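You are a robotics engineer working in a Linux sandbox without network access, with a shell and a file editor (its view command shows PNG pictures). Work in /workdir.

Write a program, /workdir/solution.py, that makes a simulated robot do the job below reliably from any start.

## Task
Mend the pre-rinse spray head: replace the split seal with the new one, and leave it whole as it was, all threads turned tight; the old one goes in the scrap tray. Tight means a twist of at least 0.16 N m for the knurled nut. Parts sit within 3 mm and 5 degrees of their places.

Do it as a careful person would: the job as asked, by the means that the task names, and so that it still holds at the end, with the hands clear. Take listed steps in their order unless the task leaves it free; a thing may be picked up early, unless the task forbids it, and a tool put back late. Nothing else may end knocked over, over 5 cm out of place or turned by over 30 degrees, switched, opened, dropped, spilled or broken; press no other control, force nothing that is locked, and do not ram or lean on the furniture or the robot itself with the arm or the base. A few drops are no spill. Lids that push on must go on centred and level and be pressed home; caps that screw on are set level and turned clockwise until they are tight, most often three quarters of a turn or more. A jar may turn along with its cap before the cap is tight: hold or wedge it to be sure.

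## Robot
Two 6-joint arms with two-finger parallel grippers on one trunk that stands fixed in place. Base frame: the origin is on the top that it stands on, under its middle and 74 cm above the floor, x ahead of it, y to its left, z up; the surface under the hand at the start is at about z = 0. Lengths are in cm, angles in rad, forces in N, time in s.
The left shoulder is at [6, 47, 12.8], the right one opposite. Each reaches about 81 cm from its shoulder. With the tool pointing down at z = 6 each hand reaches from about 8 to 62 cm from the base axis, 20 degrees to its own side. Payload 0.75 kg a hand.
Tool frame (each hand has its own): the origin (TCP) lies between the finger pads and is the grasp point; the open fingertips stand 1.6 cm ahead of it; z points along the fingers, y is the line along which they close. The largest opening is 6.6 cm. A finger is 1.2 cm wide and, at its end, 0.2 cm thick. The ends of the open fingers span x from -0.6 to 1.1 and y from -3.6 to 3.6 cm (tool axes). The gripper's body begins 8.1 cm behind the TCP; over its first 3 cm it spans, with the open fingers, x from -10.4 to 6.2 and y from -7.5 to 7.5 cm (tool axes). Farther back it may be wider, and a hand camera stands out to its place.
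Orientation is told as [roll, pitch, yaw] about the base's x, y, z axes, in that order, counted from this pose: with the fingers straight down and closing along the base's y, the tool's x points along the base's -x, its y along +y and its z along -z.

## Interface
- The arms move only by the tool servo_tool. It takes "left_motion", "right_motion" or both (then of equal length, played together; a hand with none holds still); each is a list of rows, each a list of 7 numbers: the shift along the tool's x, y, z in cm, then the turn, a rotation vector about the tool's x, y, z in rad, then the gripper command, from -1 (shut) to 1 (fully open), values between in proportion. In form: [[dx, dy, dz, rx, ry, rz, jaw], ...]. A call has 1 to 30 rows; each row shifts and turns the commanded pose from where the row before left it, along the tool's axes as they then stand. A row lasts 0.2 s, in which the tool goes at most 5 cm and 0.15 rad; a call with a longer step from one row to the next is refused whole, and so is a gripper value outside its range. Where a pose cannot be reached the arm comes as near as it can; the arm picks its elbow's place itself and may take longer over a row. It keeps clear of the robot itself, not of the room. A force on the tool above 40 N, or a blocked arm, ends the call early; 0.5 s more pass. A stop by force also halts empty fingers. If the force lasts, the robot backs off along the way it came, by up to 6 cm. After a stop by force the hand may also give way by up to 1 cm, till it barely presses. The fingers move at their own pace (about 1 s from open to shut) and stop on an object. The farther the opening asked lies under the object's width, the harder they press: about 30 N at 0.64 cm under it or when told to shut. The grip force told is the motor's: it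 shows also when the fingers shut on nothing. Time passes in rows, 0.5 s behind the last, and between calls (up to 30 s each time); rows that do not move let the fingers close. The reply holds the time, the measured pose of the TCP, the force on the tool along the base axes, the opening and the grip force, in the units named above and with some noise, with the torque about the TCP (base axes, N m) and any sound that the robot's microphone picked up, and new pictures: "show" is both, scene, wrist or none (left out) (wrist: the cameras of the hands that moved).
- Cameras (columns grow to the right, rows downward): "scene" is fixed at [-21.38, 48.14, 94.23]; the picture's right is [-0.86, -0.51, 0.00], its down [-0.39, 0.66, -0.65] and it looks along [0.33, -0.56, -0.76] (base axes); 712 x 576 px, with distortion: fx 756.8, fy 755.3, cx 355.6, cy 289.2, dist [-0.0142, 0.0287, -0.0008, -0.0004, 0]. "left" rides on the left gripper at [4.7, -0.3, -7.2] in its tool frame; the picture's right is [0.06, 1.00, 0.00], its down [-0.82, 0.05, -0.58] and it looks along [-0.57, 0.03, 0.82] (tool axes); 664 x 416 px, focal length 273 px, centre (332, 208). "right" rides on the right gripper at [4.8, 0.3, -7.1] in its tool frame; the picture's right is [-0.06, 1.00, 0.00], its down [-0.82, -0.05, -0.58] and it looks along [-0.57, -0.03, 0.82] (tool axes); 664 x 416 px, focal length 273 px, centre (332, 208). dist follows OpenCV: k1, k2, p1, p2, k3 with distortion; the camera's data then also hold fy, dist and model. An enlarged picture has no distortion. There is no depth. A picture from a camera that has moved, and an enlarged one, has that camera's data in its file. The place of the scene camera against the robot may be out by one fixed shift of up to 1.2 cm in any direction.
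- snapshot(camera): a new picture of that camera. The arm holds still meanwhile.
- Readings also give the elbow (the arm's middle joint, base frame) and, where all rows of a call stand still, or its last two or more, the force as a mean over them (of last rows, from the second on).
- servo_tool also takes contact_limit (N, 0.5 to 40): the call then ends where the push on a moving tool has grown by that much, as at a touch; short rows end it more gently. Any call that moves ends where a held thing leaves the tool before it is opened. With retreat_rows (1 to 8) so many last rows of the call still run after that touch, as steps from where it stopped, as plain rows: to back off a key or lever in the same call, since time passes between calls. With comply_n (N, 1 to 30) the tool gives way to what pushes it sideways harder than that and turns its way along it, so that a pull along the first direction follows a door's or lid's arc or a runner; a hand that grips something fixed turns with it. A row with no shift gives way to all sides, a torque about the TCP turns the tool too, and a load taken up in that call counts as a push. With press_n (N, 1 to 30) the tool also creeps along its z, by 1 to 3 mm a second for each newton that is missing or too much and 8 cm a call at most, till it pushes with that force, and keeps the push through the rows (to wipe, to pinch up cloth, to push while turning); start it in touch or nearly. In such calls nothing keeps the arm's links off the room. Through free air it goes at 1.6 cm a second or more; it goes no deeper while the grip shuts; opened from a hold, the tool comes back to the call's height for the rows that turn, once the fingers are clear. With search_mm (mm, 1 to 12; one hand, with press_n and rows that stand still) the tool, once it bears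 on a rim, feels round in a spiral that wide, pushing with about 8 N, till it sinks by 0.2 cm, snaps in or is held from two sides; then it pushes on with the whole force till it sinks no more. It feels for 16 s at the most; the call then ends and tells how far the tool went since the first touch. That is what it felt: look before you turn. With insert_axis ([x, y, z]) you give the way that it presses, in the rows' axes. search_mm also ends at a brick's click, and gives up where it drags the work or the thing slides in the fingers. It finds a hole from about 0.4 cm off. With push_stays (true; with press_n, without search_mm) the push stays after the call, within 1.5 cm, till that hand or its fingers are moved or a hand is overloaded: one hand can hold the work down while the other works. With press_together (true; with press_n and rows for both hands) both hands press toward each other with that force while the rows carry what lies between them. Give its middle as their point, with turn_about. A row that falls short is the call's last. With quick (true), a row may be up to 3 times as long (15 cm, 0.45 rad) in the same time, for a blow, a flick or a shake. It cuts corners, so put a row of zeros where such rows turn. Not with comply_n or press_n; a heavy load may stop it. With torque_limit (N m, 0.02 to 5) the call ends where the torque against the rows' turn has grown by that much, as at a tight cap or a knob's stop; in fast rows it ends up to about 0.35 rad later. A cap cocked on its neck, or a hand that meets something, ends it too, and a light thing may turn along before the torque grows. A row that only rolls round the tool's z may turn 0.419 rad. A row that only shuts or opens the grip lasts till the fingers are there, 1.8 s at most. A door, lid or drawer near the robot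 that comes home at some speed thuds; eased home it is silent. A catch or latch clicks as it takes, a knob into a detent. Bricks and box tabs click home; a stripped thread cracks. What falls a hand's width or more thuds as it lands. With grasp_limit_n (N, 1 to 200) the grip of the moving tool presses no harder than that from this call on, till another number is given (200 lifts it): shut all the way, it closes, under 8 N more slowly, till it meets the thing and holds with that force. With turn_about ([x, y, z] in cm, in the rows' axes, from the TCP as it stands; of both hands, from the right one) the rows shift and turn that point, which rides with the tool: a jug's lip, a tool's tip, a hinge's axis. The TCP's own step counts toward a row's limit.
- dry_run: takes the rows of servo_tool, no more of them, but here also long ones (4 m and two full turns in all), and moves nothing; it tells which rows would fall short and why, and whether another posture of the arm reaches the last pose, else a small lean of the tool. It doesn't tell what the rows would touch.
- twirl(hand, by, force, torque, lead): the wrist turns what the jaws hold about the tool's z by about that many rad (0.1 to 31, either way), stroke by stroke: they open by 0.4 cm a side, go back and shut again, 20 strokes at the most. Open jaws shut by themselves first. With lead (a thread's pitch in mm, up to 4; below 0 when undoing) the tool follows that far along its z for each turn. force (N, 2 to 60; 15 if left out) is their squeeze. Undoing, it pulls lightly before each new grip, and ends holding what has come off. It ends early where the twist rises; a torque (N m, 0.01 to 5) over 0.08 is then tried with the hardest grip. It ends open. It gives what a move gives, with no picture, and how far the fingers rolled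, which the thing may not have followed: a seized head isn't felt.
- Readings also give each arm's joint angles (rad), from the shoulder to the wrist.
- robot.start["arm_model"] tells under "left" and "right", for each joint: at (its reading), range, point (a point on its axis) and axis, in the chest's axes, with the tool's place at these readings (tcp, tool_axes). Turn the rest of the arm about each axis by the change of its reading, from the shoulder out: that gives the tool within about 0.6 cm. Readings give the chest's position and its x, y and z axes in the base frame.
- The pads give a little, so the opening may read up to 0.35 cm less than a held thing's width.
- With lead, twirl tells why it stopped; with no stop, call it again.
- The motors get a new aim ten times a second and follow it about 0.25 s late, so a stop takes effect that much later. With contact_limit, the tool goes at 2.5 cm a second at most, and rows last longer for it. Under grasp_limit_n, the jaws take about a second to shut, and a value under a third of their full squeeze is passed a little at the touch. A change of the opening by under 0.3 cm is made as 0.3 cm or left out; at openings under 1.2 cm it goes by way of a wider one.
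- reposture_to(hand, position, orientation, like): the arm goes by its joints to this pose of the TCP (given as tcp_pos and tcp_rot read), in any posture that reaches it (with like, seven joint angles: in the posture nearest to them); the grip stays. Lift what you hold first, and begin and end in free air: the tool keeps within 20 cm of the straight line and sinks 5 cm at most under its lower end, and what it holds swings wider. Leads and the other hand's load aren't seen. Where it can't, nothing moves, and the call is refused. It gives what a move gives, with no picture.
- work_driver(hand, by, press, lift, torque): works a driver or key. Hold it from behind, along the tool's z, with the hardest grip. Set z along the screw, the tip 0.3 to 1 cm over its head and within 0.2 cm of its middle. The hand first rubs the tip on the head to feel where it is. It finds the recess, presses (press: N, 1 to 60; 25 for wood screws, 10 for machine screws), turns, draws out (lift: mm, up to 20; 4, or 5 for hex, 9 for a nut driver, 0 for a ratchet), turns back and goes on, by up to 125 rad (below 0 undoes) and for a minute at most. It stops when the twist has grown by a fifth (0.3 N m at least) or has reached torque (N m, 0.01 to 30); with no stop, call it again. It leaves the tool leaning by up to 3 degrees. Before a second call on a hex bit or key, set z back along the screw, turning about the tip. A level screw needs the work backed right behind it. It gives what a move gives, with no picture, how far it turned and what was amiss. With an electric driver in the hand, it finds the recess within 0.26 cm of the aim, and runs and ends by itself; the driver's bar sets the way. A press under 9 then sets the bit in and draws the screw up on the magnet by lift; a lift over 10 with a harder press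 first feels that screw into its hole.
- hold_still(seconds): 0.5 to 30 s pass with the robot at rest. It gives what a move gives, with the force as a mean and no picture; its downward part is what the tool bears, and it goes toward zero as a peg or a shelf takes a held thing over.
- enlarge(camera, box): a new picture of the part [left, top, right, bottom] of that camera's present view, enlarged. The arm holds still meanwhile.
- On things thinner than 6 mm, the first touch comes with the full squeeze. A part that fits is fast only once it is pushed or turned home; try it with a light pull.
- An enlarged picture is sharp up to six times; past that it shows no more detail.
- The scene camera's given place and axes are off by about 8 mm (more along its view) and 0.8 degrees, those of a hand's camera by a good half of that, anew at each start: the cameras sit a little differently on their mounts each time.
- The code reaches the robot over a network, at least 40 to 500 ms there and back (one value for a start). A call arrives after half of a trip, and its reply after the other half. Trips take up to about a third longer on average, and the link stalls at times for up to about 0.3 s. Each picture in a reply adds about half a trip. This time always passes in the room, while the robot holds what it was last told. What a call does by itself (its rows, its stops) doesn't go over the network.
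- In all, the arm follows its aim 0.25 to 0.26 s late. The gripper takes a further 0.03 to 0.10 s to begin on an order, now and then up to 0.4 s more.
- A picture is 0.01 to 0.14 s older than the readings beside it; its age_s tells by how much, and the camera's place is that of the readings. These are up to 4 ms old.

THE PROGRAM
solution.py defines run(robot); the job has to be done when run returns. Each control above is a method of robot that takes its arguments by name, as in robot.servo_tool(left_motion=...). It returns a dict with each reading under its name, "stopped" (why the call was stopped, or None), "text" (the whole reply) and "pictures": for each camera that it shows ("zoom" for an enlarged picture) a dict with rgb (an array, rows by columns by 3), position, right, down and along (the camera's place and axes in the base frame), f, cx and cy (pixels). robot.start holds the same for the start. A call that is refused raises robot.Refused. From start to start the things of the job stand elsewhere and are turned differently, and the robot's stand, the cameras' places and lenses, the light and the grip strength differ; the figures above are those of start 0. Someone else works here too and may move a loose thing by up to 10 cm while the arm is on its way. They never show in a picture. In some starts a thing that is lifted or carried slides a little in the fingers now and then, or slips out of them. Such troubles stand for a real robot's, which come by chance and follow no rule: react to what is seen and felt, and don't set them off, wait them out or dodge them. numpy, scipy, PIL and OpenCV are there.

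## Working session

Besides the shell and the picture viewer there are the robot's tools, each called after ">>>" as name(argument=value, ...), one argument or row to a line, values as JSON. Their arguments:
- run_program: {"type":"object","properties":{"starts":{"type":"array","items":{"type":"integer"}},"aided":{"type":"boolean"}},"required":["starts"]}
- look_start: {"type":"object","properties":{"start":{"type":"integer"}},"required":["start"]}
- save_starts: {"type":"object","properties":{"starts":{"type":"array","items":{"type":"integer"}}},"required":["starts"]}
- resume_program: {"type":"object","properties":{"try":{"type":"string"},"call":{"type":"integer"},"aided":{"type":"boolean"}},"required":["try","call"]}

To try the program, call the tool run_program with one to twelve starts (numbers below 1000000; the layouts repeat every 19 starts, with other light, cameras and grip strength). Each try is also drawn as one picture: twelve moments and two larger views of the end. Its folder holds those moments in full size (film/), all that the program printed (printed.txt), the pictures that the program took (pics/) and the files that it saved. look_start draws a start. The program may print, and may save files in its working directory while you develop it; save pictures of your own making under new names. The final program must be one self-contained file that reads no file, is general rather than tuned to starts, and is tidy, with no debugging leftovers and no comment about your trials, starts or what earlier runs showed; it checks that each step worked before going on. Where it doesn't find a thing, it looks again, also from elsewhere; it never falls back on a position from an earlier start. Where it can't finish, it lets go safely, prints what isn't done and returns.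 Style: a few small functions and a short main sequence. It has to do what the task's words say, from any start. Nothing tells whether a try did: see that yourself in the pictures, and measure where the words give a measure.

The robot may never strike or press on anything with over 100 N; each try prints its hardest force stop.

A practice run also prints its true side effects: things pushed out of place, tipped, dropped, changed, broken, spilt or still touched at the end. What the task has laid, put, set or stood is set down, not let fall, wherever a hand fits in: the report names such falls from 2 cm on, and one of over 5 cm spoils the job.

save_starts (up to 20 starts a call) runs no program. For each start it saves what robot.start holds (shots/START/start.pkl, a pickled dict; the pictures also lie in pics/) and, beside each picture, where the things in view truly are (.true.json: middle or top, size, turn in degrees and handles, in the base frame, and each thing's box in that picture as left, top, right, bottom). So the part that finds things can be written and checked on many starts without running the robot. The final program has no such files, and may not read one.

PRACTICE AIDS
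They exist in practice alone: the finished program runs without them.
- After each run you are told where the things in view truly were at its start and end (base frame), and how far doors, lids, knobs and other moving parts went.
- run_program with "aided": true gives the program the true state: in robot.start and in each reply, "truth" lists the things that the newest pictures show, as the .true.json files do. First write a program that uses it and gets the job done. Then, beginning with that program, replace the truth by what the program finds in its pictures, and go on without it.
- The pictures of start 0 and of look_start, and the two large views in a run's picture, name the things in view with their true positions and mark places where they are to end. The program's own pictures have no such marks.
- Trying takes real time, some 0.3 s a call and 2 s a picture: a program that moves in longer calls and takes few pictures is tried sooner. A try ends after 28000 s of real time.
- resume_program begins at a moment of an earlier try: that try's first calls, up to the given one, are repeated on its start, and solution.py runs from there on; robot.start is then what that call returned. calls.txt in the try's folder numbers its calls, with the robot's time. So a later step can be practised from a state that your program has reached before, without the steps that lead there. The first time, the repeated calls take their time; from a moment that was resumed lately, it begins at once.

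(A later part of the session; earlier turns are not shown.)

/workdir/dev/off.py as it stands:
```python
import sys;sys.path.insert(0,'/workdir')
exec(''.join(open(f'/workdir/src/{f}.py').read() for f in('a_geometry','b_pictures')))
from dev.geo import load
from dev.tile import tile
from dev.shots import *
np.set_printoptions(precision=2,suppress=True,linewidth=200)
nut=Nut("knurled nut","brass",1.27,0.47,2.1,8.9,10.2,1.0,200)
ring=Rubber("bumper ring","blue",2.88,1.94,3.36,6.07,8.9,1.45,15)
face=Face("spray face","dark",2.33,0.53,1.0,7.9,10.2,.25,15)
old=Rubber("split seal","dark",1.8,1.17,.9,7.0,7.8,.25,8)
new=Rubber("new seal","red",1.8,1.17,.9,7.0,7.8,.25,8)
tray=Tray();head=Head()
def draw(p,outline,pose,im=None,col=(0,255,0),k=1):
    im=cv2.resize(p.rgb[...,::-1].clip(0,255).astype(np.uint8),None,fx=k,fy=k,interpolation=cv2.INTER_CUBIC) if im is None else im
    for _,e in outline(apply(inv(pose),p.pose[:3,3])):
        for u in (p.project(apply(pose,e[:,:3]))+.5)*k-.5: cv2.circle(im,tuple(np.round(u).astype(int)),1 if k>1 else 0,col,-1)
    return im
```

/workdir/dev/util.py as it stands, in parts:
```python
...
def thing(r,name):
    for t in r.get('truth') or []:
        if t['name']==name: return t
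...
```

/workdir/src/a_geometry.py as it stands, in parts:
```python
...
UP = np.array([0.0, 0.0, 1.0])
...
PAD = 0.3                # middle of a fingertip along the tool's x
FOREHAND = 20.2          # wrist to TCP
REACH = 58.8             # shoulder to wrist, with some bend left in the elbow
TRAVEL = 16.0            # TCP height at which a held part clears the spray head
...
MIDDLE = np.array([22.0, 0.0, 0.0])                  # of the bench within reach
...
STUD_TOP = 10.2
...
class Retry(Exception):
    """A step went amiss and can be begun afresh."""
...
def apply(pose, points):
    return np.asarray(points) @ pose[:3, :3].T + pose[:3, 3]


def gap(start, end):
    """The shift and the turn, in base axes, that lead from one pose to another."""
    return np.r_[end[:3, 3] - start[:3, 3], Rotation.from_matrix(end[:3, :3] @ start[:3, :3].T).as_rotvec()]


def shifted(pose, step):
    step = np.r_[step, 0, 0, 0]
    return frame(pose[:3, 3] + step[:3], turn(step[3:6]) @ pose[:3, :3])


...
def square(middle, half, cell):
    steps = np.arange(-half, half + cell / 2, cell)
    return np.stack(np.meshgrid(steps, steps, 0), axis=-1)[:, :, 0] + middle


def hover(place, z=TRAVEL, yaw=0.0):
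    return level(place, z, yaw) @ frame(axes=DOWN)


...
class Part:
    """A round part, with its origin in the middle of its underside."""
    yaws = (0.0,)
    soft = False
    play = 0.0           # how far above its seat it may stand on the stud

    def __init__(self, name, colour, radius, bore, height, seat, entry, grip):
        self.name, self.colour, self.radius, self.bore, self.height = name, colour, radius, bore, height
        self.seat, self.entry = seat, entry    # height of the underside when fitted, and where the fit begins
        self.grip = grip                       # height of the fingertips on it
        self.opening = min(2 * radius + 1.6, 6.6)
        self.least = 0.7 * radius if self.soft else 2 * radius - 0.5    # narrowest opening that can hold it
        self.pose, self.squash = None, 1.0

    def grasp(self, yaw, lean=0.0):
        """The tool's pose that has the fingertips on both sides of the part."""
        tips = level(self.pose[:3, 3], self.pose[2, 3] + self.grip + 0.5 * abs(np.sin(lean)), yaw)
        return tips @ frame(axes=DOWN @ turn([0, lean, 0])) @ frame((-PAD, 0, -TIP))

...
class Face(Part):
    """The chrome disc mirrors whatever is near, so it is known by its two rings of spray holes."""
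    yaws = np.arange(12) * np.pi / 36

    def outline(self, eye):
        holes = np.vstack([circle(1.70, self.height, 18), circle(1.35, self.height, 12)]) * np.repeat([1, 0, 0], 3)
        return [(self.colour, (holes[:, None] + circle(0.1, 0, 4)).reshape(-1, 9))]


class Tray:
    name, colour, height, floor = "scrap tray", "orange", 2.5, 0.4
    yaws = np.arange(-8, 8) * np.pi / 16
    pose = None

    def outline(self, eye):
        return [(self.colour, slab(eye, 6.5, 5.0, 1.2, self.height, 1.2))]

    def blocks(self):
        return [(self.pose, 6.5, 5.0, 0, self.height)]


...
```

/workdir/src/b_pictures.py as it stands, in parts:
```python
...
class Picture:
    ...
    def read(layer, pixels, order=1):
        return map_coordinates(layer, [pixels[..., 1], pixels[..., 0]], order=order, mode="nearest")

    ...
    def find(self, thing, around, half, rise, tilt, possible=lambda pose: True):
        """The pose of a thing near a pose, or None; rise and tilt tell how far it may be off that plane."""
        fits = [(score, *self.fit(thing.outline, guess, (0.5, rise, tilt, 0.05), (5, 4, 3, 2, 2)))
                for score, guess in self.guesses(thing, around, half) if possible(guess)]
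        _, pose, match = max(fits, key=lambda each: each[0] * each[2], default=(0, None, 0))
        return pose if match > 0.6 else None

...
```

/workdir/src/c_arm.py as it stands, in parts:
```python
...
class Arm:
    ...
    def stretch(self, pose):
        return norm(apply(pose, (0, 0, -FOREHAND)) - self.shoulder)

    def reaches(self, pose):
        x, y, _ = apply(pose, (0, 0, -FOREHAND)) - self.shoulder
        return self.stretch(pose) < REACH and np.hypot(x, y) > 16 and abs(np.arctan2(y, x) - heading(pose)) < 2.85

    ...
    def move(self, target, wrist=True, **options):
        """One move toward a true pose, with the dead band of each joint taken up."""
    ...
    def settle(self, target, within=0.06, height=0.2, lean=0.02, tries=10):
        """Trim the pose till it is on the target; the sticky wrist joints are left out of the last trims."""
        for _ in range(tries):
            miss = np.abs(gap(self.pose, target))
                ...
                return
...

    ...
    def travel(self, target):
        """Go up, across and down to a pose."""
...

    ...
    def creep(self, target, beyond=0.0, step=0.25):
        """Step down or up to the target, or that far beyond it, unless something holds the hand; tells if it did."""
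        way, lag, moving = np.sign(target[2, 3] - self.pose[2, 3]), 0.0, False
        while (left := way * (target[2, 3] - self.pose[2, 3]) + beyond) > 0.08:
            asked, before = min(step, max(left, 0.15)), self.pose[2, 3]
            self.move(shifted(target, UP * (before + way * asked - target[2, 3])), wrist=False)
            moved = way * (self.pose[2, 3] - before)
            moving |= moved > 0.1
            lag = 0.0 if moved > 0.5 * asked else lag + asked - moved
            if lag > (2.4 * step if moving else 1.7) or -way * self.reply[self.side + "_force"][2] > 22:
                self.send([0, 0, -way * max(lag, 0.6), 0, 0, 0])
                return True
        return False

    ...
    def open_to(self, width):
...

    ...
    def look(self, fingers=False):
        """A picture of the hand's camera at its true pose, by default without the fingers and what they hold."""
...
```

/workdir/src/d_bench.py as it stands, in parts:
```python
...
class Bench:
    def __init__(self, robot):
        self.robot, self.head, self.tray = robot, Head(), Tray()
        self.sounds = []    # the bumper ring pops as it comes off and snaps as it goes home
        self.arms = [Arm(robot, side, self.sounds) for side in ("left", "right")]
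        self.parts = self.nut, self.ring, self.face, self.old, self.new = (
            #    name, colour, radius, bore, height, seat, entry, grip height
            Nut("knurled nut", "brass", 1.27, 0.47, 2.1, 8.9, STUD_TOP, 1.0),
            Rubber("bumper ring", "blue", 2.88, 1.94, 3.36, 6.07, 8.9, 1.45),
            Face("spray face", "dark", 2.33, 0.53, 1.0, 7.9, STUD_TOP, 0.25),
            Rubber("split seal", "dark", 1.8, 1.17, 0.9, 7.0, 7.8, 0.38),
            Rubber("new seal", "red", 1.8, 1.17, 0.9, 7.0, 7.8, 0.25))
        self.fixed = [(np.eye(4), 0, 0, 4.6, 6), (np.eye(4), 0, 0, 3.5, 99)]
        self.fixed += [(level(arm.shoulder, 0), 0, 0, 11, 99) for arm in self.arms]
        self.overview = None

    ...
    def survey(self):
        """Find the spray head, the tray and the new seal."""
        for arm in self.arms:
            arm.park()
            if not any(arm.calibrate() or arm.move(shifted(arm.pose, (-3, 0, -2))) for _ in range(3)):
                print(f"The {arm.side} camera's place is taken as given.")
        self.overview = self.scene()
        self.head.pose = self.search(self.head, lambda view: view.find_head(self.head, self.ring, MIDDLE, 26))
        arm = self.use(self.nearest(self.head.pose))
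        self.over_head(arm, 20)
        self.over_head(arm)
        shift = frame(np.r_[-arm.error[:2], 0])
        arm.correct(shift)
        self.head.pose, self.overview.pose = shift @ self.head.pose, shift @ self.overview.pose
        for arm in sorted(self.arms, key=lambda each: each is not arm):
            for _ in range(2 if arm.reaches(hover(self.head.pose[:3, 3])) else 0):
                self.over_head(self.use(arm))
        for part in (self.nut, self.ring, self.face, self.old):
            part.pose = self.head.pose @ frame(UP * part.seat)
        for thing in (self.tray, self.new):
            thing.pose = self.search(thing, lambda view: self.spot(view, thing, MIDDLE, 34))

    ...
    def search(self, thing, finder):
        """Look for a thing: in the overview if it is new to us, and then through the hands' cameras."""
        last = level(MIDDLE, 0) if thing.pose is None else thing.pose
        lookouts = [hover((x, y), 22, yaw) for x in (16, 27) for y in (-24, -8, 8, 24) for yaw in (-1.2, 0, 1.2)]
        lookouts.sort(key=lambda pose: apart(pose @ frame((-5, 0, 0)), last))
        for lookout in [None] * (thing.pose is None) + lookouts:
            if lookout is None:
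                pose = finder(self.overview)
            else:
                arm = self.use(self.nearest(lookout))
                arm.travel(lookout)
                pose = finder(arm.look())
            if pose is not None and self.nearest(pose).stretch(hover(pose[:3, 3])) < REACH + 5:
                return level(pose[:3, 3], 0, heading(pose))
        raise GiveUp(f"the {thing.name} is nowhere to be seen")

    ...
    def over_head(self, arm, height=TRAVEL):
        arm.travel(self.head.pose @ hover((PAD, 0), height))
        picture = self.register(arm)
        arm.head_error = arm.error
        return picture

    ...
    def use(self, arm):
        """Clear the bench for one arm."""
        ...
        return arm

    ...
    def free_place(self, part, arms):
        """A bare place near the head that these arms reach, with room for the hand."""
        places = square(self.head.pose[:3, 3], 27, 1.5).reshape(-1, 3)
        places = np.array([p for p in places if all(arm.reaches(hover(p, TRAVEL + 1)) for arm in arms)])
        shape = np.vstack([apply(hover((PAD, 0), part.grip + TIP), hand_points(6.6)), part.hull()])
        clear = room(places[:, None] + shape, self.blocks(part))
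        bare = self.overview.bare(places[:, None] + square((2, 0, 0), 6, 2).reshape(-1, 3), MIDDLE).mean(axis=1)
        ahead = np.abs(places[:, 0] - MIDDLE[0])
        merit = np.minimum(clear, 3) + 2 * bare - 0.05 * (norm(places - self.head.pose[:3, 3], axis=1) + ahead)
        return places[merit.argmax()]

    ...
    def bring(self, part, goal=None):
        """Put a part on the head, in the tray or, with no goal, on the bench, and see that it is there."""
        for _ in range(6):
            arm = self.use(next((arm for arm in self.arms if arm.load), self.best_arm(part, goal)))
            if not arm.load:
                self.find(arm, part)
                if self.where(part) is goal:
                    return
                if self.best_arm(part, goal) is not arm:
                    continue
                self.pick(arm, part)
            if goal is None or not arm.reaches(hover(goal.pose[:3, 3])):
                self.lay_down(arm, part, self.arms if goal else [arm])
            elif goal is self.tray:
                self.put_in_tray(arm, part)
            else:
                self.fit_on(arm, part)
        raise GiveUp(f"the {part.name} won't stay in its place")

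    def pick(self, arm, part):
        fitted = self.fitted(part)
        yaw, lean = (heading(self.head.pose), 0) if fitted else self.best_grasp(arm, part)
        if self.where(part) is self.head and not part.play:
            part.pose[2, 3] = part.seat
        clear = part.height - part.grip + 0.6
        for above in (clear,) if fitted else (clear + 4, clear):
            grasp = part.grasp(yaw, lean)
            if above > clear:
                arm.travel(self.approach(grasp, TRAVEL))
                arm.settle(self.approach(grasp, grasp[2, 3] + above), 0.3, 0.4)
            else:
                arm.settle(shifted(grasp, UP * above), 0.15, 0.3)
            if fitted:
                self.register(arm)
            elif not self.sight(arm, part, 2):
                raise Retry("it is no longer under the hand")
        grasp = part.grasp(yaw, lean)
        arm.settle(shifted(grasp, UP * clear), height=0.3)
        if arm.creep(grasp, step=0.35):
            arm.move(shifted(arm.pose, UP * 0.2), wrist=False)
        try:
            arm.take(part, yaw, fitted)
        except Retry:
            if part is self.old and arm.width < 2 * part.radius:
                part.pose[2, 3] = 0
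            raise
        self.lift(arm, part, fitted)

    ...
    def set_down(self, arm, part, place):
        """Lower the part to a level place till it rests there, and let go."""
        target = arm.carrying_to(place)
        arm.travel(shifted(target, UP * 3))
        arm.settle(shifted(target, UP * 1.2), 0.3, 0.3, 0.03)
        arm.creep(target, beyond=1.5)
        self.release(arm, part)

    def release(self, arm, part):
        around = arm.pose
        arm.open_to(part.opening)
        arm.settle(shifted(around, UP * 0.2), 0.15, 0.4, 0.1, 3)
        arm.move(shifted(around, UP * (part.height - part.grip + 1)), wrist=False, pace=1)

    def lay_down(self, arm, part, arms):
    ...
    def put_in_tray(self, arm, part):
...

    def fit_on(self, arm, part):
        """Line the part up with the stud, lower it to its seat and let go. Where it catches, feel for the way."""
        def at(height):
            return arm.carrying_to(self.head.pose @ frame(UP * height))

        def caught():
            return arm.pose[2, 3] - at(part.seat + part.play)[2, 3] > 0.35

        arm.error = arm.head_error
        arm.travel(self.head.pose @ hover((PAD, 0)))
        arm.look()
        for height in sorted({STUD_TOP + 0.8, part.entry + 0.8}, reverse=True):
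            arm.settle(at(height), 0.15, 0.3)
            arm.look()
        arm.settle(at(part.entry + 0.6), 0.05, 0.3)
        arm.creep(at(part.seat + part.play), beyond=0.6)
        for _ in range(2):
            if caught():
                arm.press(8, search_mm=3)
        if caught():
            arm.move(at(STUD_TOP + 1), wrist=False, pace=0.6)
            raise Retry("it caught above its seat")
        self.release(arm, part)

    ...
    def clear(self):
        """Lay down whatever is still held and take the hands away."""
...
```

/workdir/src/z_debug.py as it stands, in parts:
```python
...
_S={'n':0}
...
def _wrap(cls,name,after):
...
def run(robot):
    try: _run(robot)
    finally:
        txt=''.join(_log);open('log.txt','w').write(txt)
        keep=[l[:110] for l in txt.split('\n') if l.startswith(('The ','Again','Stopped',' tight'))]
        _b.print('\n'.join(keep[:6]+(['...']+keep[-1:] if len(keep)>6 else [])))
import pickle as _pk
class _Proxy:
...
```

View /workdir/dev/t.png

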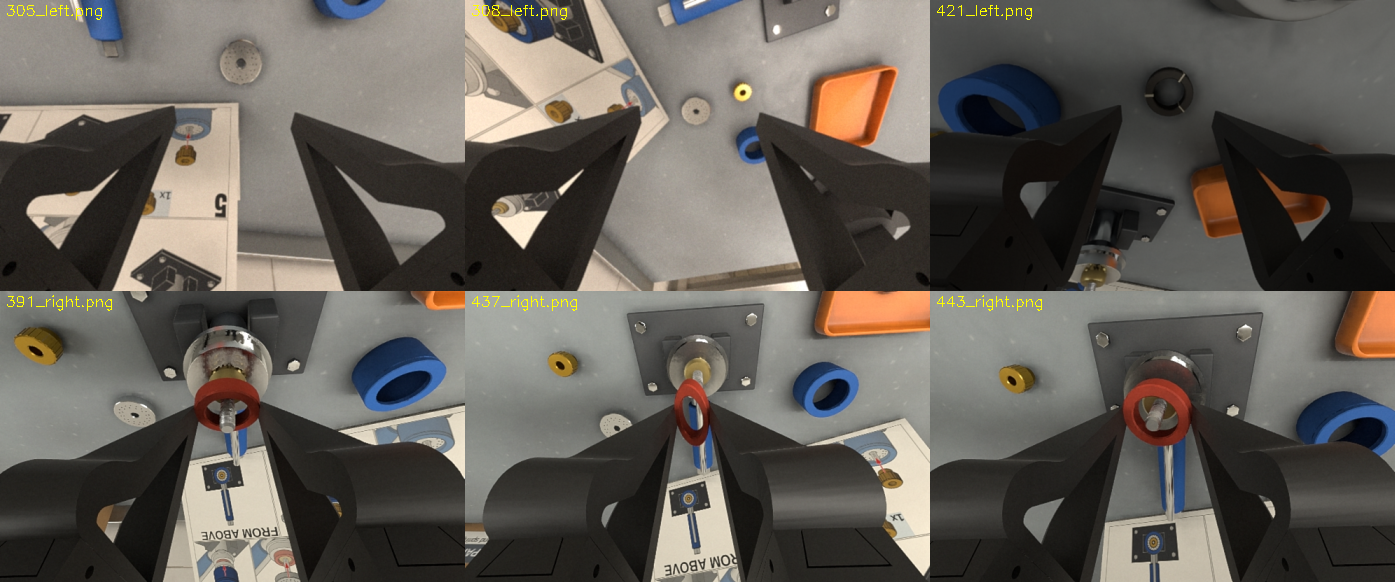

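```bash
cd /workdir && python3 - <<'EOF'
import re
s=open('dev/off.py').read()
a=s.index('nut=Nut');b=s.index('tray=Tray')
s=s[:a]+"""_src=open('/workdir/src/d_bench.py').read();_a=_src.index('self.new = (')+11;_b=_src.index('))\\n',_a)+2
nut,ring,face,old,new=eval(_src[_a:_b])
"""+s[b:]
open('dev/off.py','w').write(s)
EOF
rm -f dev/t.png; python3 -m dev.n4 | cut -c1-400
```

```text
0.296875
0.875
['/343_left', '/346_left', '/349_left', '/354_left', '359_right', '/366_left', '373_right', '/380_left', '387_right', '/394_left', '401_right', '/409_left', '416_right', '/423_left']
['time_s', 'things']
0 {'name': 'leaflet', 'centre': [53.6, -8.1, 13.3], 'size': [42.0, 19.3, 26.5], 'yaw': -86.0, 'tilt': 0, 'foot_top_z': [0.0, 26.5], 'box': [0, 56, 75, 183]}
3 {'name': 'leaflet', 'centre': [46.2, -8.4, 13.3], 'size': [42.0, 19.3, 26.5], 'yaw': -75.0, 'tilt': 0, 'foot_top_z': [0.0, 26.5], 'box': [0, 48, 322, 403]}
6 {'name': 'leaflet', 'centre': [44.4, -4.4, 13.3], 'size': [42.0, 19.3, 26.5], 'yaw': -80.0, 'tilt': 0, 'foot_top_z': [0.0, 26.5], 'box': [0, 117, 315, 353]}
10 {'name': 'leaflet', 'centre': [48.2, -1.4, 13.3], 'size': [42.0, 19.3, 26.5], 'yaw': -72.0, 'tilt': 0, 'foot_top_z': [0.0, 26.5], 'box': [0, 0, 126, 170]}
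```

View /workdir/dev/t.png

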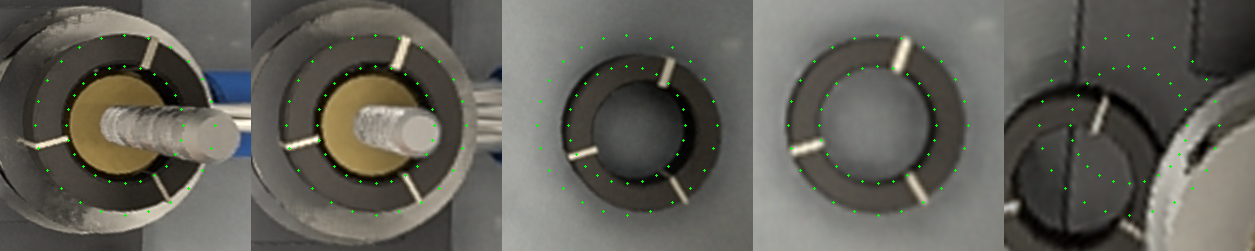

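```bash
cd /workdir && python3 - <<'EOF'
from dev.ed import *
sub('a_geometry',
('''    soft = False
''','''    soft = False
    plain = 0.6          # share of its outline that has to show
'''),
('''    yaws = np.arange(12) * np.pi / 36
''','''    yaws = np.arange(12) * np.pi / 36
    plain = 0.35
'''),
('''    name, colour, height, floor = "scrap tray", "orange", 2.5, 0.4''','''    name, colour, height, floor, plain = "scrap tray", "orange", 2.5, 0.4, 0.6'''),
('''def gap(start''','''def tilt_of(pose):
    return np.arccos(min(abs(pose[2, 2]), 1))


def gap(start'''))
sub('b_pictures',('return pose if match > 0.6 else None','return pose if match > thing.plain else None'))
sub('c_arm',
('''    def reaches(self, pose):
        x, y, _ = apply(pose, (0, 0, -FOREHAND)) - self.shoulder
        return self.stretch(pose) < REACH and''','''    def toward(self, pose):
        """The pose, drawn in toward the shoulder as far as it is out of reach."""
        inward = (self.shoulder - pose[:3, 3]) * (1, 1, 0)
        while self.stretch(pose) > REACH:
            pose = shifted(pose, inward / 200)
        return pose

    def reaches(self, pose, spare=0.0):
        x, y, _ = apply(pose, (0, 0, -FOREHAND)) - self.shoulder
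        return self.stretch(pose) < REACH - spare and'''),
('(2.4 * step if moving else 1.7)','(2.4 * step if moving and self.load else 1.7)'),
)
sub('d_bench',
('0.53, 1.0, 7.9, STUD_TOP, 0.25)','0.53, 1.0, 7.9, STUD_TOP, 0.4)'),('7.0, 7.8, 0.38)','7.0, 7.8, 0.33)'),('7.0, 7.8, 0.25)','7.0, 7.8, 0.33)'),
('''            for _ in range(2 if arm.reaches(hover(self.head.pose[:3, 3])) else 0):
                self.over_head(self.use(arm))
''','''            for _ in range(2):
                self.over_head(self.use(arm))
'''),
('arm.travel(self.head.pose @ hover((PAD, 0), height))','arm.travel(arm.toward(self.head.pose @ hover((PAD, 0), height)))'),
('''        places = np.array([p for p in places if all(arm.reaches(hover(p, TRAVEL + 1)) for arm in arms)])''',
 '''        places = np.array([p for p in places if all(arm.reaches(hover(p), spare=2) for arm in arms)])'''),
('''square((2, 0, 0), 6, 2).reshape(-1, 3), MIDDLE).mean(axis=1)
        ahead = np.abs(places[:, 0] - MIDDLE[0])
        merit = np.minimum(clear, 3) + 2 * bare - 0.05 * (norm(places - self.head.pose[:3, 3], axis=1) + ahead)
''','''square((3, 0, 0), 6, 2).reshape(-1, 3), MIDDLE).mean(axis=1)
        way = places - self.head.pose[:3, 3]
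        aside = norm(way, axis=1) + np.abs(places[:, 0] - MIDDLE[0]) + 4 * np.maximum(way[:, 0] - 8, 0)
        merit = np.minimum(clear, 2.5) + 3 * bare - 0.05 * aside
'''),
('''            elif goal is self.tray:
                self.put_in_tray(arm, part)
''','''            elif goal is self.tray:
                self.put_in_tray(arm, part)
            elif tilt_of(arm.held) > 0.1:
                self.lay_down(arm, part, [arm])
'''),
('''        arm.look()
        for height in sorted(''','''        arm.look()
        if tilt_of(arm.held) > 0.1:
            raise Retry("it sits askew in the fingers")
        for height in sorted('''),
('''            arm.move(shifted(arm.pose, UP * 0.2), wrist=False)
        try:''','''            arm.move(shifted(arm.pose, UP * 0.2), wrist=False)
        elif arm.pose[2, 3] < grasp[2, 3] - 0.1:
            arm.move(grasp, wrist=False)
        try:'''),
('arm.creep(target, beyond=1.5)','arm.creep(target, beyond=0.15)'),
('''        around = arm.pose
        arm.open_to(part.opening)
        arm.settle(shifted(around, UP * 0.2), 0.15, 0.4, 0.1, 3)
''','''        """Ease off, so that no fingertip drags as it opens, let go and draw the fingers clear."""
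        around = arm.pose
        arm.move(shifted(around, UP * 0.12), wrist=False)
        arm.open_to(part.opening)
'''))
s=open('src/z_debug.py').read()
s+='''
_fails=[]
def _keep(p,r,thing,around,half,rise,tilt,*a):
    if r is None and len(_fails)<8:
        _fails.append(dict(n=_S['n'],name=thing.name,rgb=p.rgb.astype(np.float16),pose=p.pose,focal=p.focal,centre=p.centre,free=p.free,args=(around,half,rise,tilt),squash=getattr(thing,'squash',1)))
        _pk.dump(_fails,open('fails.pkl','wb'))
_wrap(Picture,'find',_keep)
'''
open('src/z_debug.py','w').write(s)
sub('z_debug',("'\\n'.join(keep[:6]+(['...']+keep[-1:] if len(keep)>6 else []))","'\\n'.join([k for i,k in enumerate(keep) if k not in keep[:i]][-6:])"),("l[:110]","l[:80]"),
("l.startswith(('The ','Again','Stopped',' tight'))]","l.startswith(('The ','Again','Stopped'))]"),
("for l in txt.split('\\n')","for l in re.sub('(Again|Stopped), s','\\n\\\\1, s',txt).split('\\n')"))
EOF
dev/mk
```

```text
1128 solution.py
```

>>> run_program(
  starts=[1,3,6,8,9,13],
  aided=true,
)

```text
start 1: the program ran to its end; ended at 952 s after 693 calls; force stops 0; side effects: none; picture: runs/033_start1/film.png
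truly, at the start (base frame, cm): new seal middle [10.2, -14.7, 0.5], turned 115.0 degrees; spray face middle [12.5, 7.0, 8.4], turned -90.0 degrees; bumper ring middle [12.5, 7.0, 7.7], turned -90.0 degrees; knurled nut middle [12.5, 7.0, 9.9], turned -90.0 degrees; spray scrap top [3.6, 24.9, 0.4], turned -74.0 degrees; leaflet middle [45.2, 11.0, 13.3], turned -106.0 degrees; tap spares box middle [51.5, -39.0, 5.0], turned -95.0 degrees; scrap tray middle [3.6, 24.9, 1.3], turned -74.0 degrees
truly, at the end (base frame, cm): spray face middle [12.5, 7.0, 8.4], turned -101.0 degrees; bumper ring middle [12.5, 7.0, 7.7], turned -90.0 degrees; knurled nut middle [12.5, 7.0, 9.9], turned 86.0 degrees; split seal middle [3.5, 25.1, 0.9], turned -91.0 degrees; spray scrap top [3.6, 24.9, 0.4], turned -74.0 degrees; tap spares box middle [51.5, -39.0, 5.0], turned -95.0 degrees; scrap tray middle [3.6, 24.9, 1.3], turned -74.0 degrees; leaflet middle [45.2, 11.0, 13.3], turned -106.0 degrees
The spray head is mended.

start 3: the program ran to its end; ended at 958 s after 709 calls; force stops 0; side effects: none; picture: runs/033_start3/film.png
truly, at the start (base frame, cm): new seal middle [25.4, -6.5, 0.5], turned 41.0 degrees; spray face middle [17.5, -3.0, 8.4], turned -90.0 degrees; bumper ring middle [17.5, -3.0, 7.7], turned -90.0 degrees; knurled nut middle [17.5, -3.0, 9.9], turned -90.0 degrees; spray scrap top [13.7, 11.6, 0.4], turned -74.0 degrees; leaflet middle [46.2, -8.4, 13.3], turned -75.0 degrees; scrap tray middle [13.7, 11.6, 1.3], turned -74.0 degrees
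truly, at the end (base frame, cm): spray face middle [17.5, -3.1, 8.4], turned -95.0 degrees; bumper ring middle [17.5, -3.0, 7.7], turned -87.0 degrees; knurled nut middle [17.5, -3.0, 9.9], turned 78.0 degrees; split seal middle [13.6, 11.6, 0.9], turned -81.0 degrees; spray scrap top [13.9, 11.3, 0.4], turned -74.0 degrees; tap spares box middle [56.5, -49.0, 5.0], turned -95.0 degrees
The spray head is mended.

start 6: the program ran to its end; ended at 812 s after 679 calls; force stops 0; side effects: none; picture: runs/033_start6/film.png
truly, at the start (base frame, cm): new seal middle [5.5, -11.7, 0.5], turned 90.0 degrees; spray face middle [12.5, 2.0, 8.4], turned -90.0 degrees; bumper ring middle [12.5, 2.0, 7.7], turned -90.0 degrees; knurled nut middle [12.5, 2.0, 9.9], turned -90.0 degrees; spray scrap top [6.4, 22.8, 0.4], turned -96.0 degrees; tap spares box middle [51.5, -44.0, 5.0], turned -95.0 degrees; scrap tray middle [6.4, 22.8, 1.3], turned -96.0 degrees; leaflet middle [44.4, -4.4, 13.3], turned -80.0 degrees
truly, at the end (base frame, cm): spray face middle [12.6, 2.0, 8.4], turned -107.0 degrees; bumper ring middle [12.5, 2.0, 7.7], turned -92.0 degrees; knurled nut middle [12.5, 2.0, 9.9], turned 32.0 degrees; split seal middle [6.5, 22.7, 0.9], turned -89.0 degrees; spray scrap top [6.4, 22.8, 0.4], turned -96.0 degrees; tap spares box middle [51.5, -44.0, 5.0], turned -95.0 degrees; scrap tray middle [6.4, 22.8, 1.3], turned -96.0 degrees
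Again, since it is no longer under the hand.
The spray head is mended.

start 8: the program ran to its end; ended at 584 s after 460 calls; force stops 0; side effects: none; picture: runs/033_start8/film.png
truly, at the start (base frame, cm): new seal middle [29.5, -17.4, 0.5], turned 41.0 degrees; spray face middle [27.5, -8.0, 8.4], turned -90.0 degrees; bumper ring middle [27.5, -8.0, 7.7], turned -90.0 degrees; knurled nut middle [27.5, -8.0, 9.9], turned -90.0 degrees; spray scrap top [35.7, 22.9, 0.4], turned -97.0 degrees; scrap tray middle [35.7, 22.9, 1.3], turned -97.0 degrees; leaflet middle [66.7, 0.0, 13.3], turned -93.0 degrees
truly, at the end (base frame, cm): new seal middle [29.5, -17.4, 0.5], turned 41.0 degrees; spray face middle [16.9, -21.7, 0.5], turned -91.0 degrees; bumper ring middle [15.7, 0.9, 1.7], turned -96.0 degrees; knurled nut middle [22.9, -23.0, 1.1], turned 117.0 degrees; split seal middle [9.8, -5.1, 0.5], turned -60.0 degrees; spray scrap top [35.7, 22.9, 0.4], turned -97.0 degrees; scrap tray middle [35.7, 22.9, 1.3], turned -97.0 degrees
Again, since it is no longer under the hand.
Stopped, since the same step went amiss again and again. Not done: scrap the spl

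start 9: the program ran to its end; ended at 559 s after 389 calls; force stops 0; side effects: none; picture: runs/033_start9/film.png
truly, at the start (base frame, cm): new seal middle [30.3, -14.0, 0.5], turned 179.0 degrees; spray face middle [27.5, -3.0, 8.4], turned -90.0 degrees; bumper ring middle [27.5, -3.0, 7.7], turned -90.0 degrees; knurled nut middle [27.5, -3.0, 9.9], turned -90.0 degrees; spray scrap top [18.2, 11.6, 0.4], turned -53.0 degrees; scrap tray middle [18.2, 11.6, 1.3], turned -53.0 degrees; leaflet middle [58.4, 5.7, 13.3], turned -102.0 degrees
truly, at the end (base frame, cm): new seal middle [30.3, -14.0, 0.5], turned 179.0 degrees; spray face middle [26.2, -22.7, 0.5], turned -89.0 degrees; bumper ring middle [14.0, -10.7, 1.7], turned -89.0 degrees; knurled nut middle [20.0, -16.6, 1.1], turned 134.0 degrees; split seal middle [18.3, -3.9, 0.5], turned -103.0 degrees; spray scrap top [18.2, 11.6, 0.4], turned -53.0 degrees; tap spares box middle [66.5, -49.0, 5.0], turned -95.0 degrees
Again, since it is no longer under the hand.
Stopped, since the same step went amiss again and again. Not done: scrap the spl

start 13: the program ran to its end; ended at 471 s after 409 calls; force stops 0; side effects: none; picture: runs/033_start13/film.png
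truly, at the start (base frame, cm): new seal middle [13.5, -11.2, 0.5], turned -158.0 degrees; spray face middle [32.5, -8.0, 8.4], turned -90.0 degrees; bumper ring middle [32.5, -8.0, 7.7], turned -90.0 degrees; knurled nut middle [32.5, -8.0, 9.9], turned -90.0 degrees; spray scrap top [22.9, 5.4, 0.4], turned -120.0 degrees; scrap tray middle [22.9, 5.4, 1.3], turned -120.0 degrees; leaflet middle [59.5, -14.4, 13.3], turned -107.0 degrees
truly, at the end (base frame, cm): new seal middle [13.5, -11.2, 0.5], turned -158.0 degrees; spray face middle [21.8, -32.2, 0.5], turned -84.0 degrees; bumper ring middle [29.5, -23.3, 1.7], turned -89.0 degrees; knurled nut middle [21.9, -21.7, 1.1], turned 135.0 degrees; split seal middle [11.6, -0.5, 0.5], turned -101.0 degrees; spray scrap top [22.9, 5.4, 0.4], turned -120.0 degrees
Again, since it is no longer under the hand.
Stopped, since the same step went amiss again and again. Not done: scrap the spl
```

```bash
cd /workdir && wc -l src/*.py && cat src/a_geometry.py
```

```text
  268 src/a_geometry.py
  131 src/b_pictures.py
  203 src/c_arm.py
  418 src/d_bench.py
  108 src/z_debug.py
 1128 total
"""Mend the pre-rinse spray head: strip it, swap the seal and build it up again.

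Lengths are in cm and angles in rad. Poses are 4 x 4 matrices in the base frame.
"""
import re
from contextlib import suppress

import cv2
import numpy as np
from numpy.linalg import inv, norm
from scipy.ndimage import map_coordinates
from scipy.spatial.transform import Rotation

UP = np.array([0.0, 0.0, 1.0])
DOWN = np.diag([-1.0, 1.0, -1.0])
TIP = 1.6                # fingertips ahead of the TCP
PAD = 0.3                # middle of a fingertip along the tool's x
FOREHAND = 20.2          # wrist to TCP
REACH = 58.8             # shoulder to wrist, with some bend left in the elbow
TRAVEL = 16.0            # TCP height at which a held part clears the spray head
SLACK = np.array([0.0017, 0.013, 0.003, 0, 0, 0])    # half the dead band of each joint
MIDDLE = np.array([22.0, 0.0, 0.0])                  # of the bench within reach
WIDE = (30, 24, 16, 10, 6, 4, 3, 3)                  # pixels searched in the rounds of a fit from a rough guess
BLUR = 0.15                                          # pixels by which all edges may seem to lie out or in
STUD_TOP = 10.2
STROKE = 2.6             # turn of the wrist in one stroke
TWIST = 0.24             # N m on the nut, over and above the wrist's own friction


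class Retry(Exception):
    """A step went amiss and can be begun afresh."""


class GiveUp(Exception):
    """The job can't be finished."""


# ---------------------------------------------------------------- geometry
def frame(position=(0, 0, 0), axes=np.eye(3)):
    pose = np.eye(4)
    pose[:3, :3], pose[:3, 3] = axes, position
    return pose


def turn(vector):
    return Rotation.from_rotvec(vector).as_matrix()


def level(place, z, yaw=0.0):
    return frame((place[0], place[1], z), turn(UP * yaw))


def heading(pose):
    return np.arctan2(-pose[0, 1], pose[1, 1])


def apply(pose, points):
    return np.asarray(points) @ pose[:3, :3].T + pose[:3, 3]


def tilt_of(pose):
    return np.arccos(min(abs(pose[2, 2]), 1))


def gap(start, end):
    """The shift and the turn, in base axes, that lead from one pose to another."""
    return np.r_[end[:3, 3] - start[:3, 3], Rotation.from_matrix(end[:3, :3] @ start[:3, :3].T).as_rotvec()]


def shifted(pose, step):
    step = np.r_[step, 0, 0, 0]
    return frame(pose[:3, 3] + step[:3], turn(step[3:6]) @ pose[:3, :3])


def apart(one, other):
    return norm(one[:2, 3] - other[:2, 3])


def square(middle, half, cell):
    steps = np.arange(-half, half + cell / 2, cell)
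    return np.stack(np.meshgrid(steps, steps, 0), axis=-1)[:, :, 0] + middle


def hover(place, z=TRAVEL, yaw=0.0):
    return level(place, z, yaw) @ frame(axes=DOWN)


# ---------------------------------------------------------------- shapes
# An edge is a row of nine numbers: a point, the tangent there and the way out of the thing.
def line(start, end, outward, count):
    start, end = np.array(start, float), np.array(end, float)
    return np.hstack([np.linspace(start, end, count), np.tile(end - start, (count, 1)), np.tile(outward, (count, 1))])


def circle(radius, z, count=48):
    angle = np.arange(count) * 2 * np.pi / count
    radial = np.c_[np.cos(angle), np.sin(angle), 0 * angle]
    return np.hstack([radial * radius + UP * z, np.cross(UP, radial), radial])


def hole(radius, z, count):
    return circle(radius, z, count) * np.repeat([1, 1, -1], 3)


def barrel(eye, radius, low, high, count=48, sides=0):
    """The silhouette of a cylinder round the z axis."""
    rim = circle(radius, 0, count)
    facing = rim[:, 6:] @ eye > radius
    rim[:, 2] = np.where(facing == (eye[2] > (low + high) / 2), low, high)
    edges, distance = [rim], norm(eye[:2])
    for sign in (-1, 1) if sides and distance > radius else ():
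        angle = np.arctan2(eye[1], eye[0]) + sign * np.arccos(radius / distance)
        radial = np.array([np.cos(angle), np.sin(angle), 0])
        edges.append(line(radial * radius + UP * low, radial * radius + UP * high, radial, sides + 2)[1:-1])
    return np.vstack(edges)


def slab(eye, half_x, half_y, low, high, corner):
    """The silhouette of a flat box, short of its corners."""
    edges = []
    for normal in np.array([(1, 0, 0), (-1, 0, 0), (0, 1, 0), (0, -1, 0)]):
        half, length = (half_x, half_y - corner) if normal[0] else (half_y, half_x - corner)
        middle = normal * half + UP * (low if eye @ normal > half else high)
        along = np.cross(UP, normal) * length
        edges.append(line(middle - along, middle + along, normal, int(4 * length)))
    return np.vstack(edges)


def behind(eye, points, radius, low, high):
    """Which points a cylinder round the z axis hides from the eye."""
    share = (np.linspace(low, high, 7)[:, None] - points[:, 2]) / (eye[2] - points[:, 2])
    crossing = points[:, :2] + share[..., None] * (eye[:2] - points[:, :2])
    return (norm(crossing, axis=2) < radius).any(axis=0)


def finger_outline(width):
    near, far = np.array([0.792, width / 2, TIP]), np.array([-0.173, width / 2, TIP])
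    inner, outer = np.array([-0.353, 0.1, -1]), np.array([0.208, 0.417, -1])
    back = near + [0, 0.2, 0]
    one = np.vstack([line(far + [0.15, 0, 0], near - [0.15, 0, 0], (0, -1, 0), 8),
                     line(far + 0.2 * inner, far + 3 * inner, (-1, -1, 0), 14),
                     line(back + 0.2 * outer, back + 2.2 * outer, (1, 0, 0), 12)])
    return [("dark", np.vstack([one, one * np.tile([1, -1, 1], 3)]))]


def patch(back, x_from, x_to, y_from, y_to):
    """Points of the tool frame on a cross-section this far behind the fingertips."""
    xs, ys = (np.linspace(a, b, 2 + int((b - a) / 1.2)) for a, b in ((x_from, x_to), (y_from, y_to)))
    return np.array([(x, y, TIP - back) for x in xs for y in ys])


def finger_points(width):
    cuts = ((0, -0.2, 0.8, 0.2), (1, -0.55, 1, 0.65), (2, -0.9, 1.25, 1.05), (3, -1.25, 1.45, 1.5),
            (4, -1.7, 1.7, 1.9), (5, -2.2, 2.1, 2.3), (6, -3, 2.6, 2.7), (7, -3.7, 3.2, 2.8))
    return np.vstack([patch(back, a, b, width / 2 + back / 10, width / 2 + thick) for back, a, b, thick in cuts])


def hand_points(width):
    half = np.vstack([finger_points(width), patch(8.5, -3.7, 3.7, 0, 7.6),
                      patch(8.3, 4, 6.2, 0, 1.6), patch(10, -10.4, -3.7, 0, 2.5)])
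    return np.vstack([half, half * [1, -1, 1]])


def room(points, blocks):
    """Least distance of sets of points from blocks (pose, half length, half width, rounding, height)."""
    least = np.inf
    for pose, half_x, half_y, rounding, height in blocks:
        local = apply(inv(pose), points)
        beside = norm(np.maximum(np.abs(local[..., :2]) - (half_x, half_y), 0), axis=-1) - rounding
        least = np.minimum(least, np.maximum(beside, local[..., 2] - height).min(axis=-1))
    return least


# ---------------------------------------------------------------- things
class Part:
    """A round part, with its origin in the middle of its underside."""
    yaws = (0.0,)
    soft = False
    plain = 0.6          # share of its outline that has to show
    play = 0.0           # how far above its seat it may stand on the stud

    def __init__(self, name, colour, radius, bore, height, seat, entry, grip):
        self.name, self.colour, self.radius, self.bore, self.height = name, colour, radius, bore, height
        self.seat, self.entry = seat, entry    # height of the underside when fitted, and where the fit begins
        self.grip = grip                       # height of the fingertips on it
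        self.opening = min(2 * radius + 1.6, 6.6)
        self.least = 0.7 * radius if self.soft else 2 * radius - 0.5    # narrowest opening that can hold it
        self.pose, self.squash = None, 1.0

    def grasp(self, yaw, lean=0.0):
        """The tool's pose that has the fingertips on both sides of the part."""
        tips = level(self.pose[:3, 3], self.pose[2, 3] + self.grip + 0.5 * abs(np.sin(lean)), yaw)
        return tips @ frame(axes=DOWN @ turn([0, lean, 0])) @ frame((-PAD, 0, -TIP))

    def flank(self):
        """The height from which its side shows its own colour."""
        return 0.0

    def outline(self, eye):
        bore = hole(self.bore, self.height, 16 + 8 * int(2 * self.bore))
        edges = np.vstack([barrel(eye, self.radius, self.flank(), self.height), bore[bore[:, 6:] @ eye <= 0]])
        return [(self.colour, edges * np.tile([1, self.squash, 1], 3))]

    def hull(self):
        return np.vstack([circle(self.radius, z, 16)[:, :3] for z in (0, self.height)]) * (1, self.squash, 1)

    def blocks(self):
        return [(self.pose, 0, 0, self.radius, self.height)]


class Rubber(Part):
    """A rubber ring; it is flattened along its y while the fingers hold it."""
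    soft = True


class Nut(Part):
    """The knurled flank mirrors what is near, so the nut is known by its top."""
    play = 0.7

    def flank(self):
        return self.height


class Face(Part):
    """The chrome disc mirrors whatever is near, so it is known by its two rings of spray holes."""
    yaws = np.arange(12) * np.pi / 36
    plain = 0.35

    def outline(self, eye):
        holes = np.vstack([circle(1.70, self.height, 18), circle(1.35, self.height, 12)]) * np.repeat([1, 0, 0], 3)
        return [(self.colour, (holes[:, None] + circle(0.1, 0, 4)).reshape(-1, 9))]


class Tray:
    name, colour, height, floor, plain = "scrap tray", "orange", 2.5, 0.4, 0.6
    yaws = np.arange(-8, 8) * np.pi / 16
    pose = None

    def outline(self, eye):
        return [(self.colour, slab(eye, 6.5, 5.0, 1.2, self.height, 1.2))]

    def blocks(self):
        return [(self.pose, 6.5, 5.0, 0, self.height)]


class Head:
    """The spray head in its vice: origin on the bench under the stud, handle along x."""
    name, colour, height = "spray head", "dark", 0.638
    handle = frame((0, 0, 2.638), turn([0, np.pi / 2, 0]))
    yaws = (0.0,)
    pose = None

    def outline(self, eye):
        plate = slab(eye, 4.5, 7.0, 0, self.height, 0.4)
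        plate = plate[(plate[:, 0] < 0) | (np.abs(plate[:, 1]) > 2.2)]
        bolts = [hole(0.53, 1.07, 12) + np.r_[x, y, np.zeros(7)] for x in (-3.2, 3.2) for y in (-5.8, 5.8)]
        grip = barrel(apply(inv(self.handle), eye), 1.385, 5.21, 14.84, 16, 16)
        grip = (grip.reshape(-1, 3, 3) @ self.handle[:3, :3].T).reshape(-1, 9) + np.r_[self.handle[:3, 3], np.zeros(6)]
        grip = grip[np.abs(grip[:, 7]) > 0.5]
        return [(colour, edges[~behind(eye, edges[:, :3], 3.1, 5.5, 9.6)])
                for colour, edges in (("dark", np.vstack([plate, *bolts])), ("blue", grip))]

    def blocks(self):
        along = self.pose @ frame((8.5, 0, 0))
        return [(self.pose, 4.5, 7, 0, 1), (self.pose, 2.2, 3.1, 0, 5), (self.pose, 0, 0, 2.9, 9.5),
                (self.pose, 0, 0, 1.3, 11), (along, 6.5, 0, 1.4, 4), (along, 6.5, 0, 0.6, 7.2)]
```

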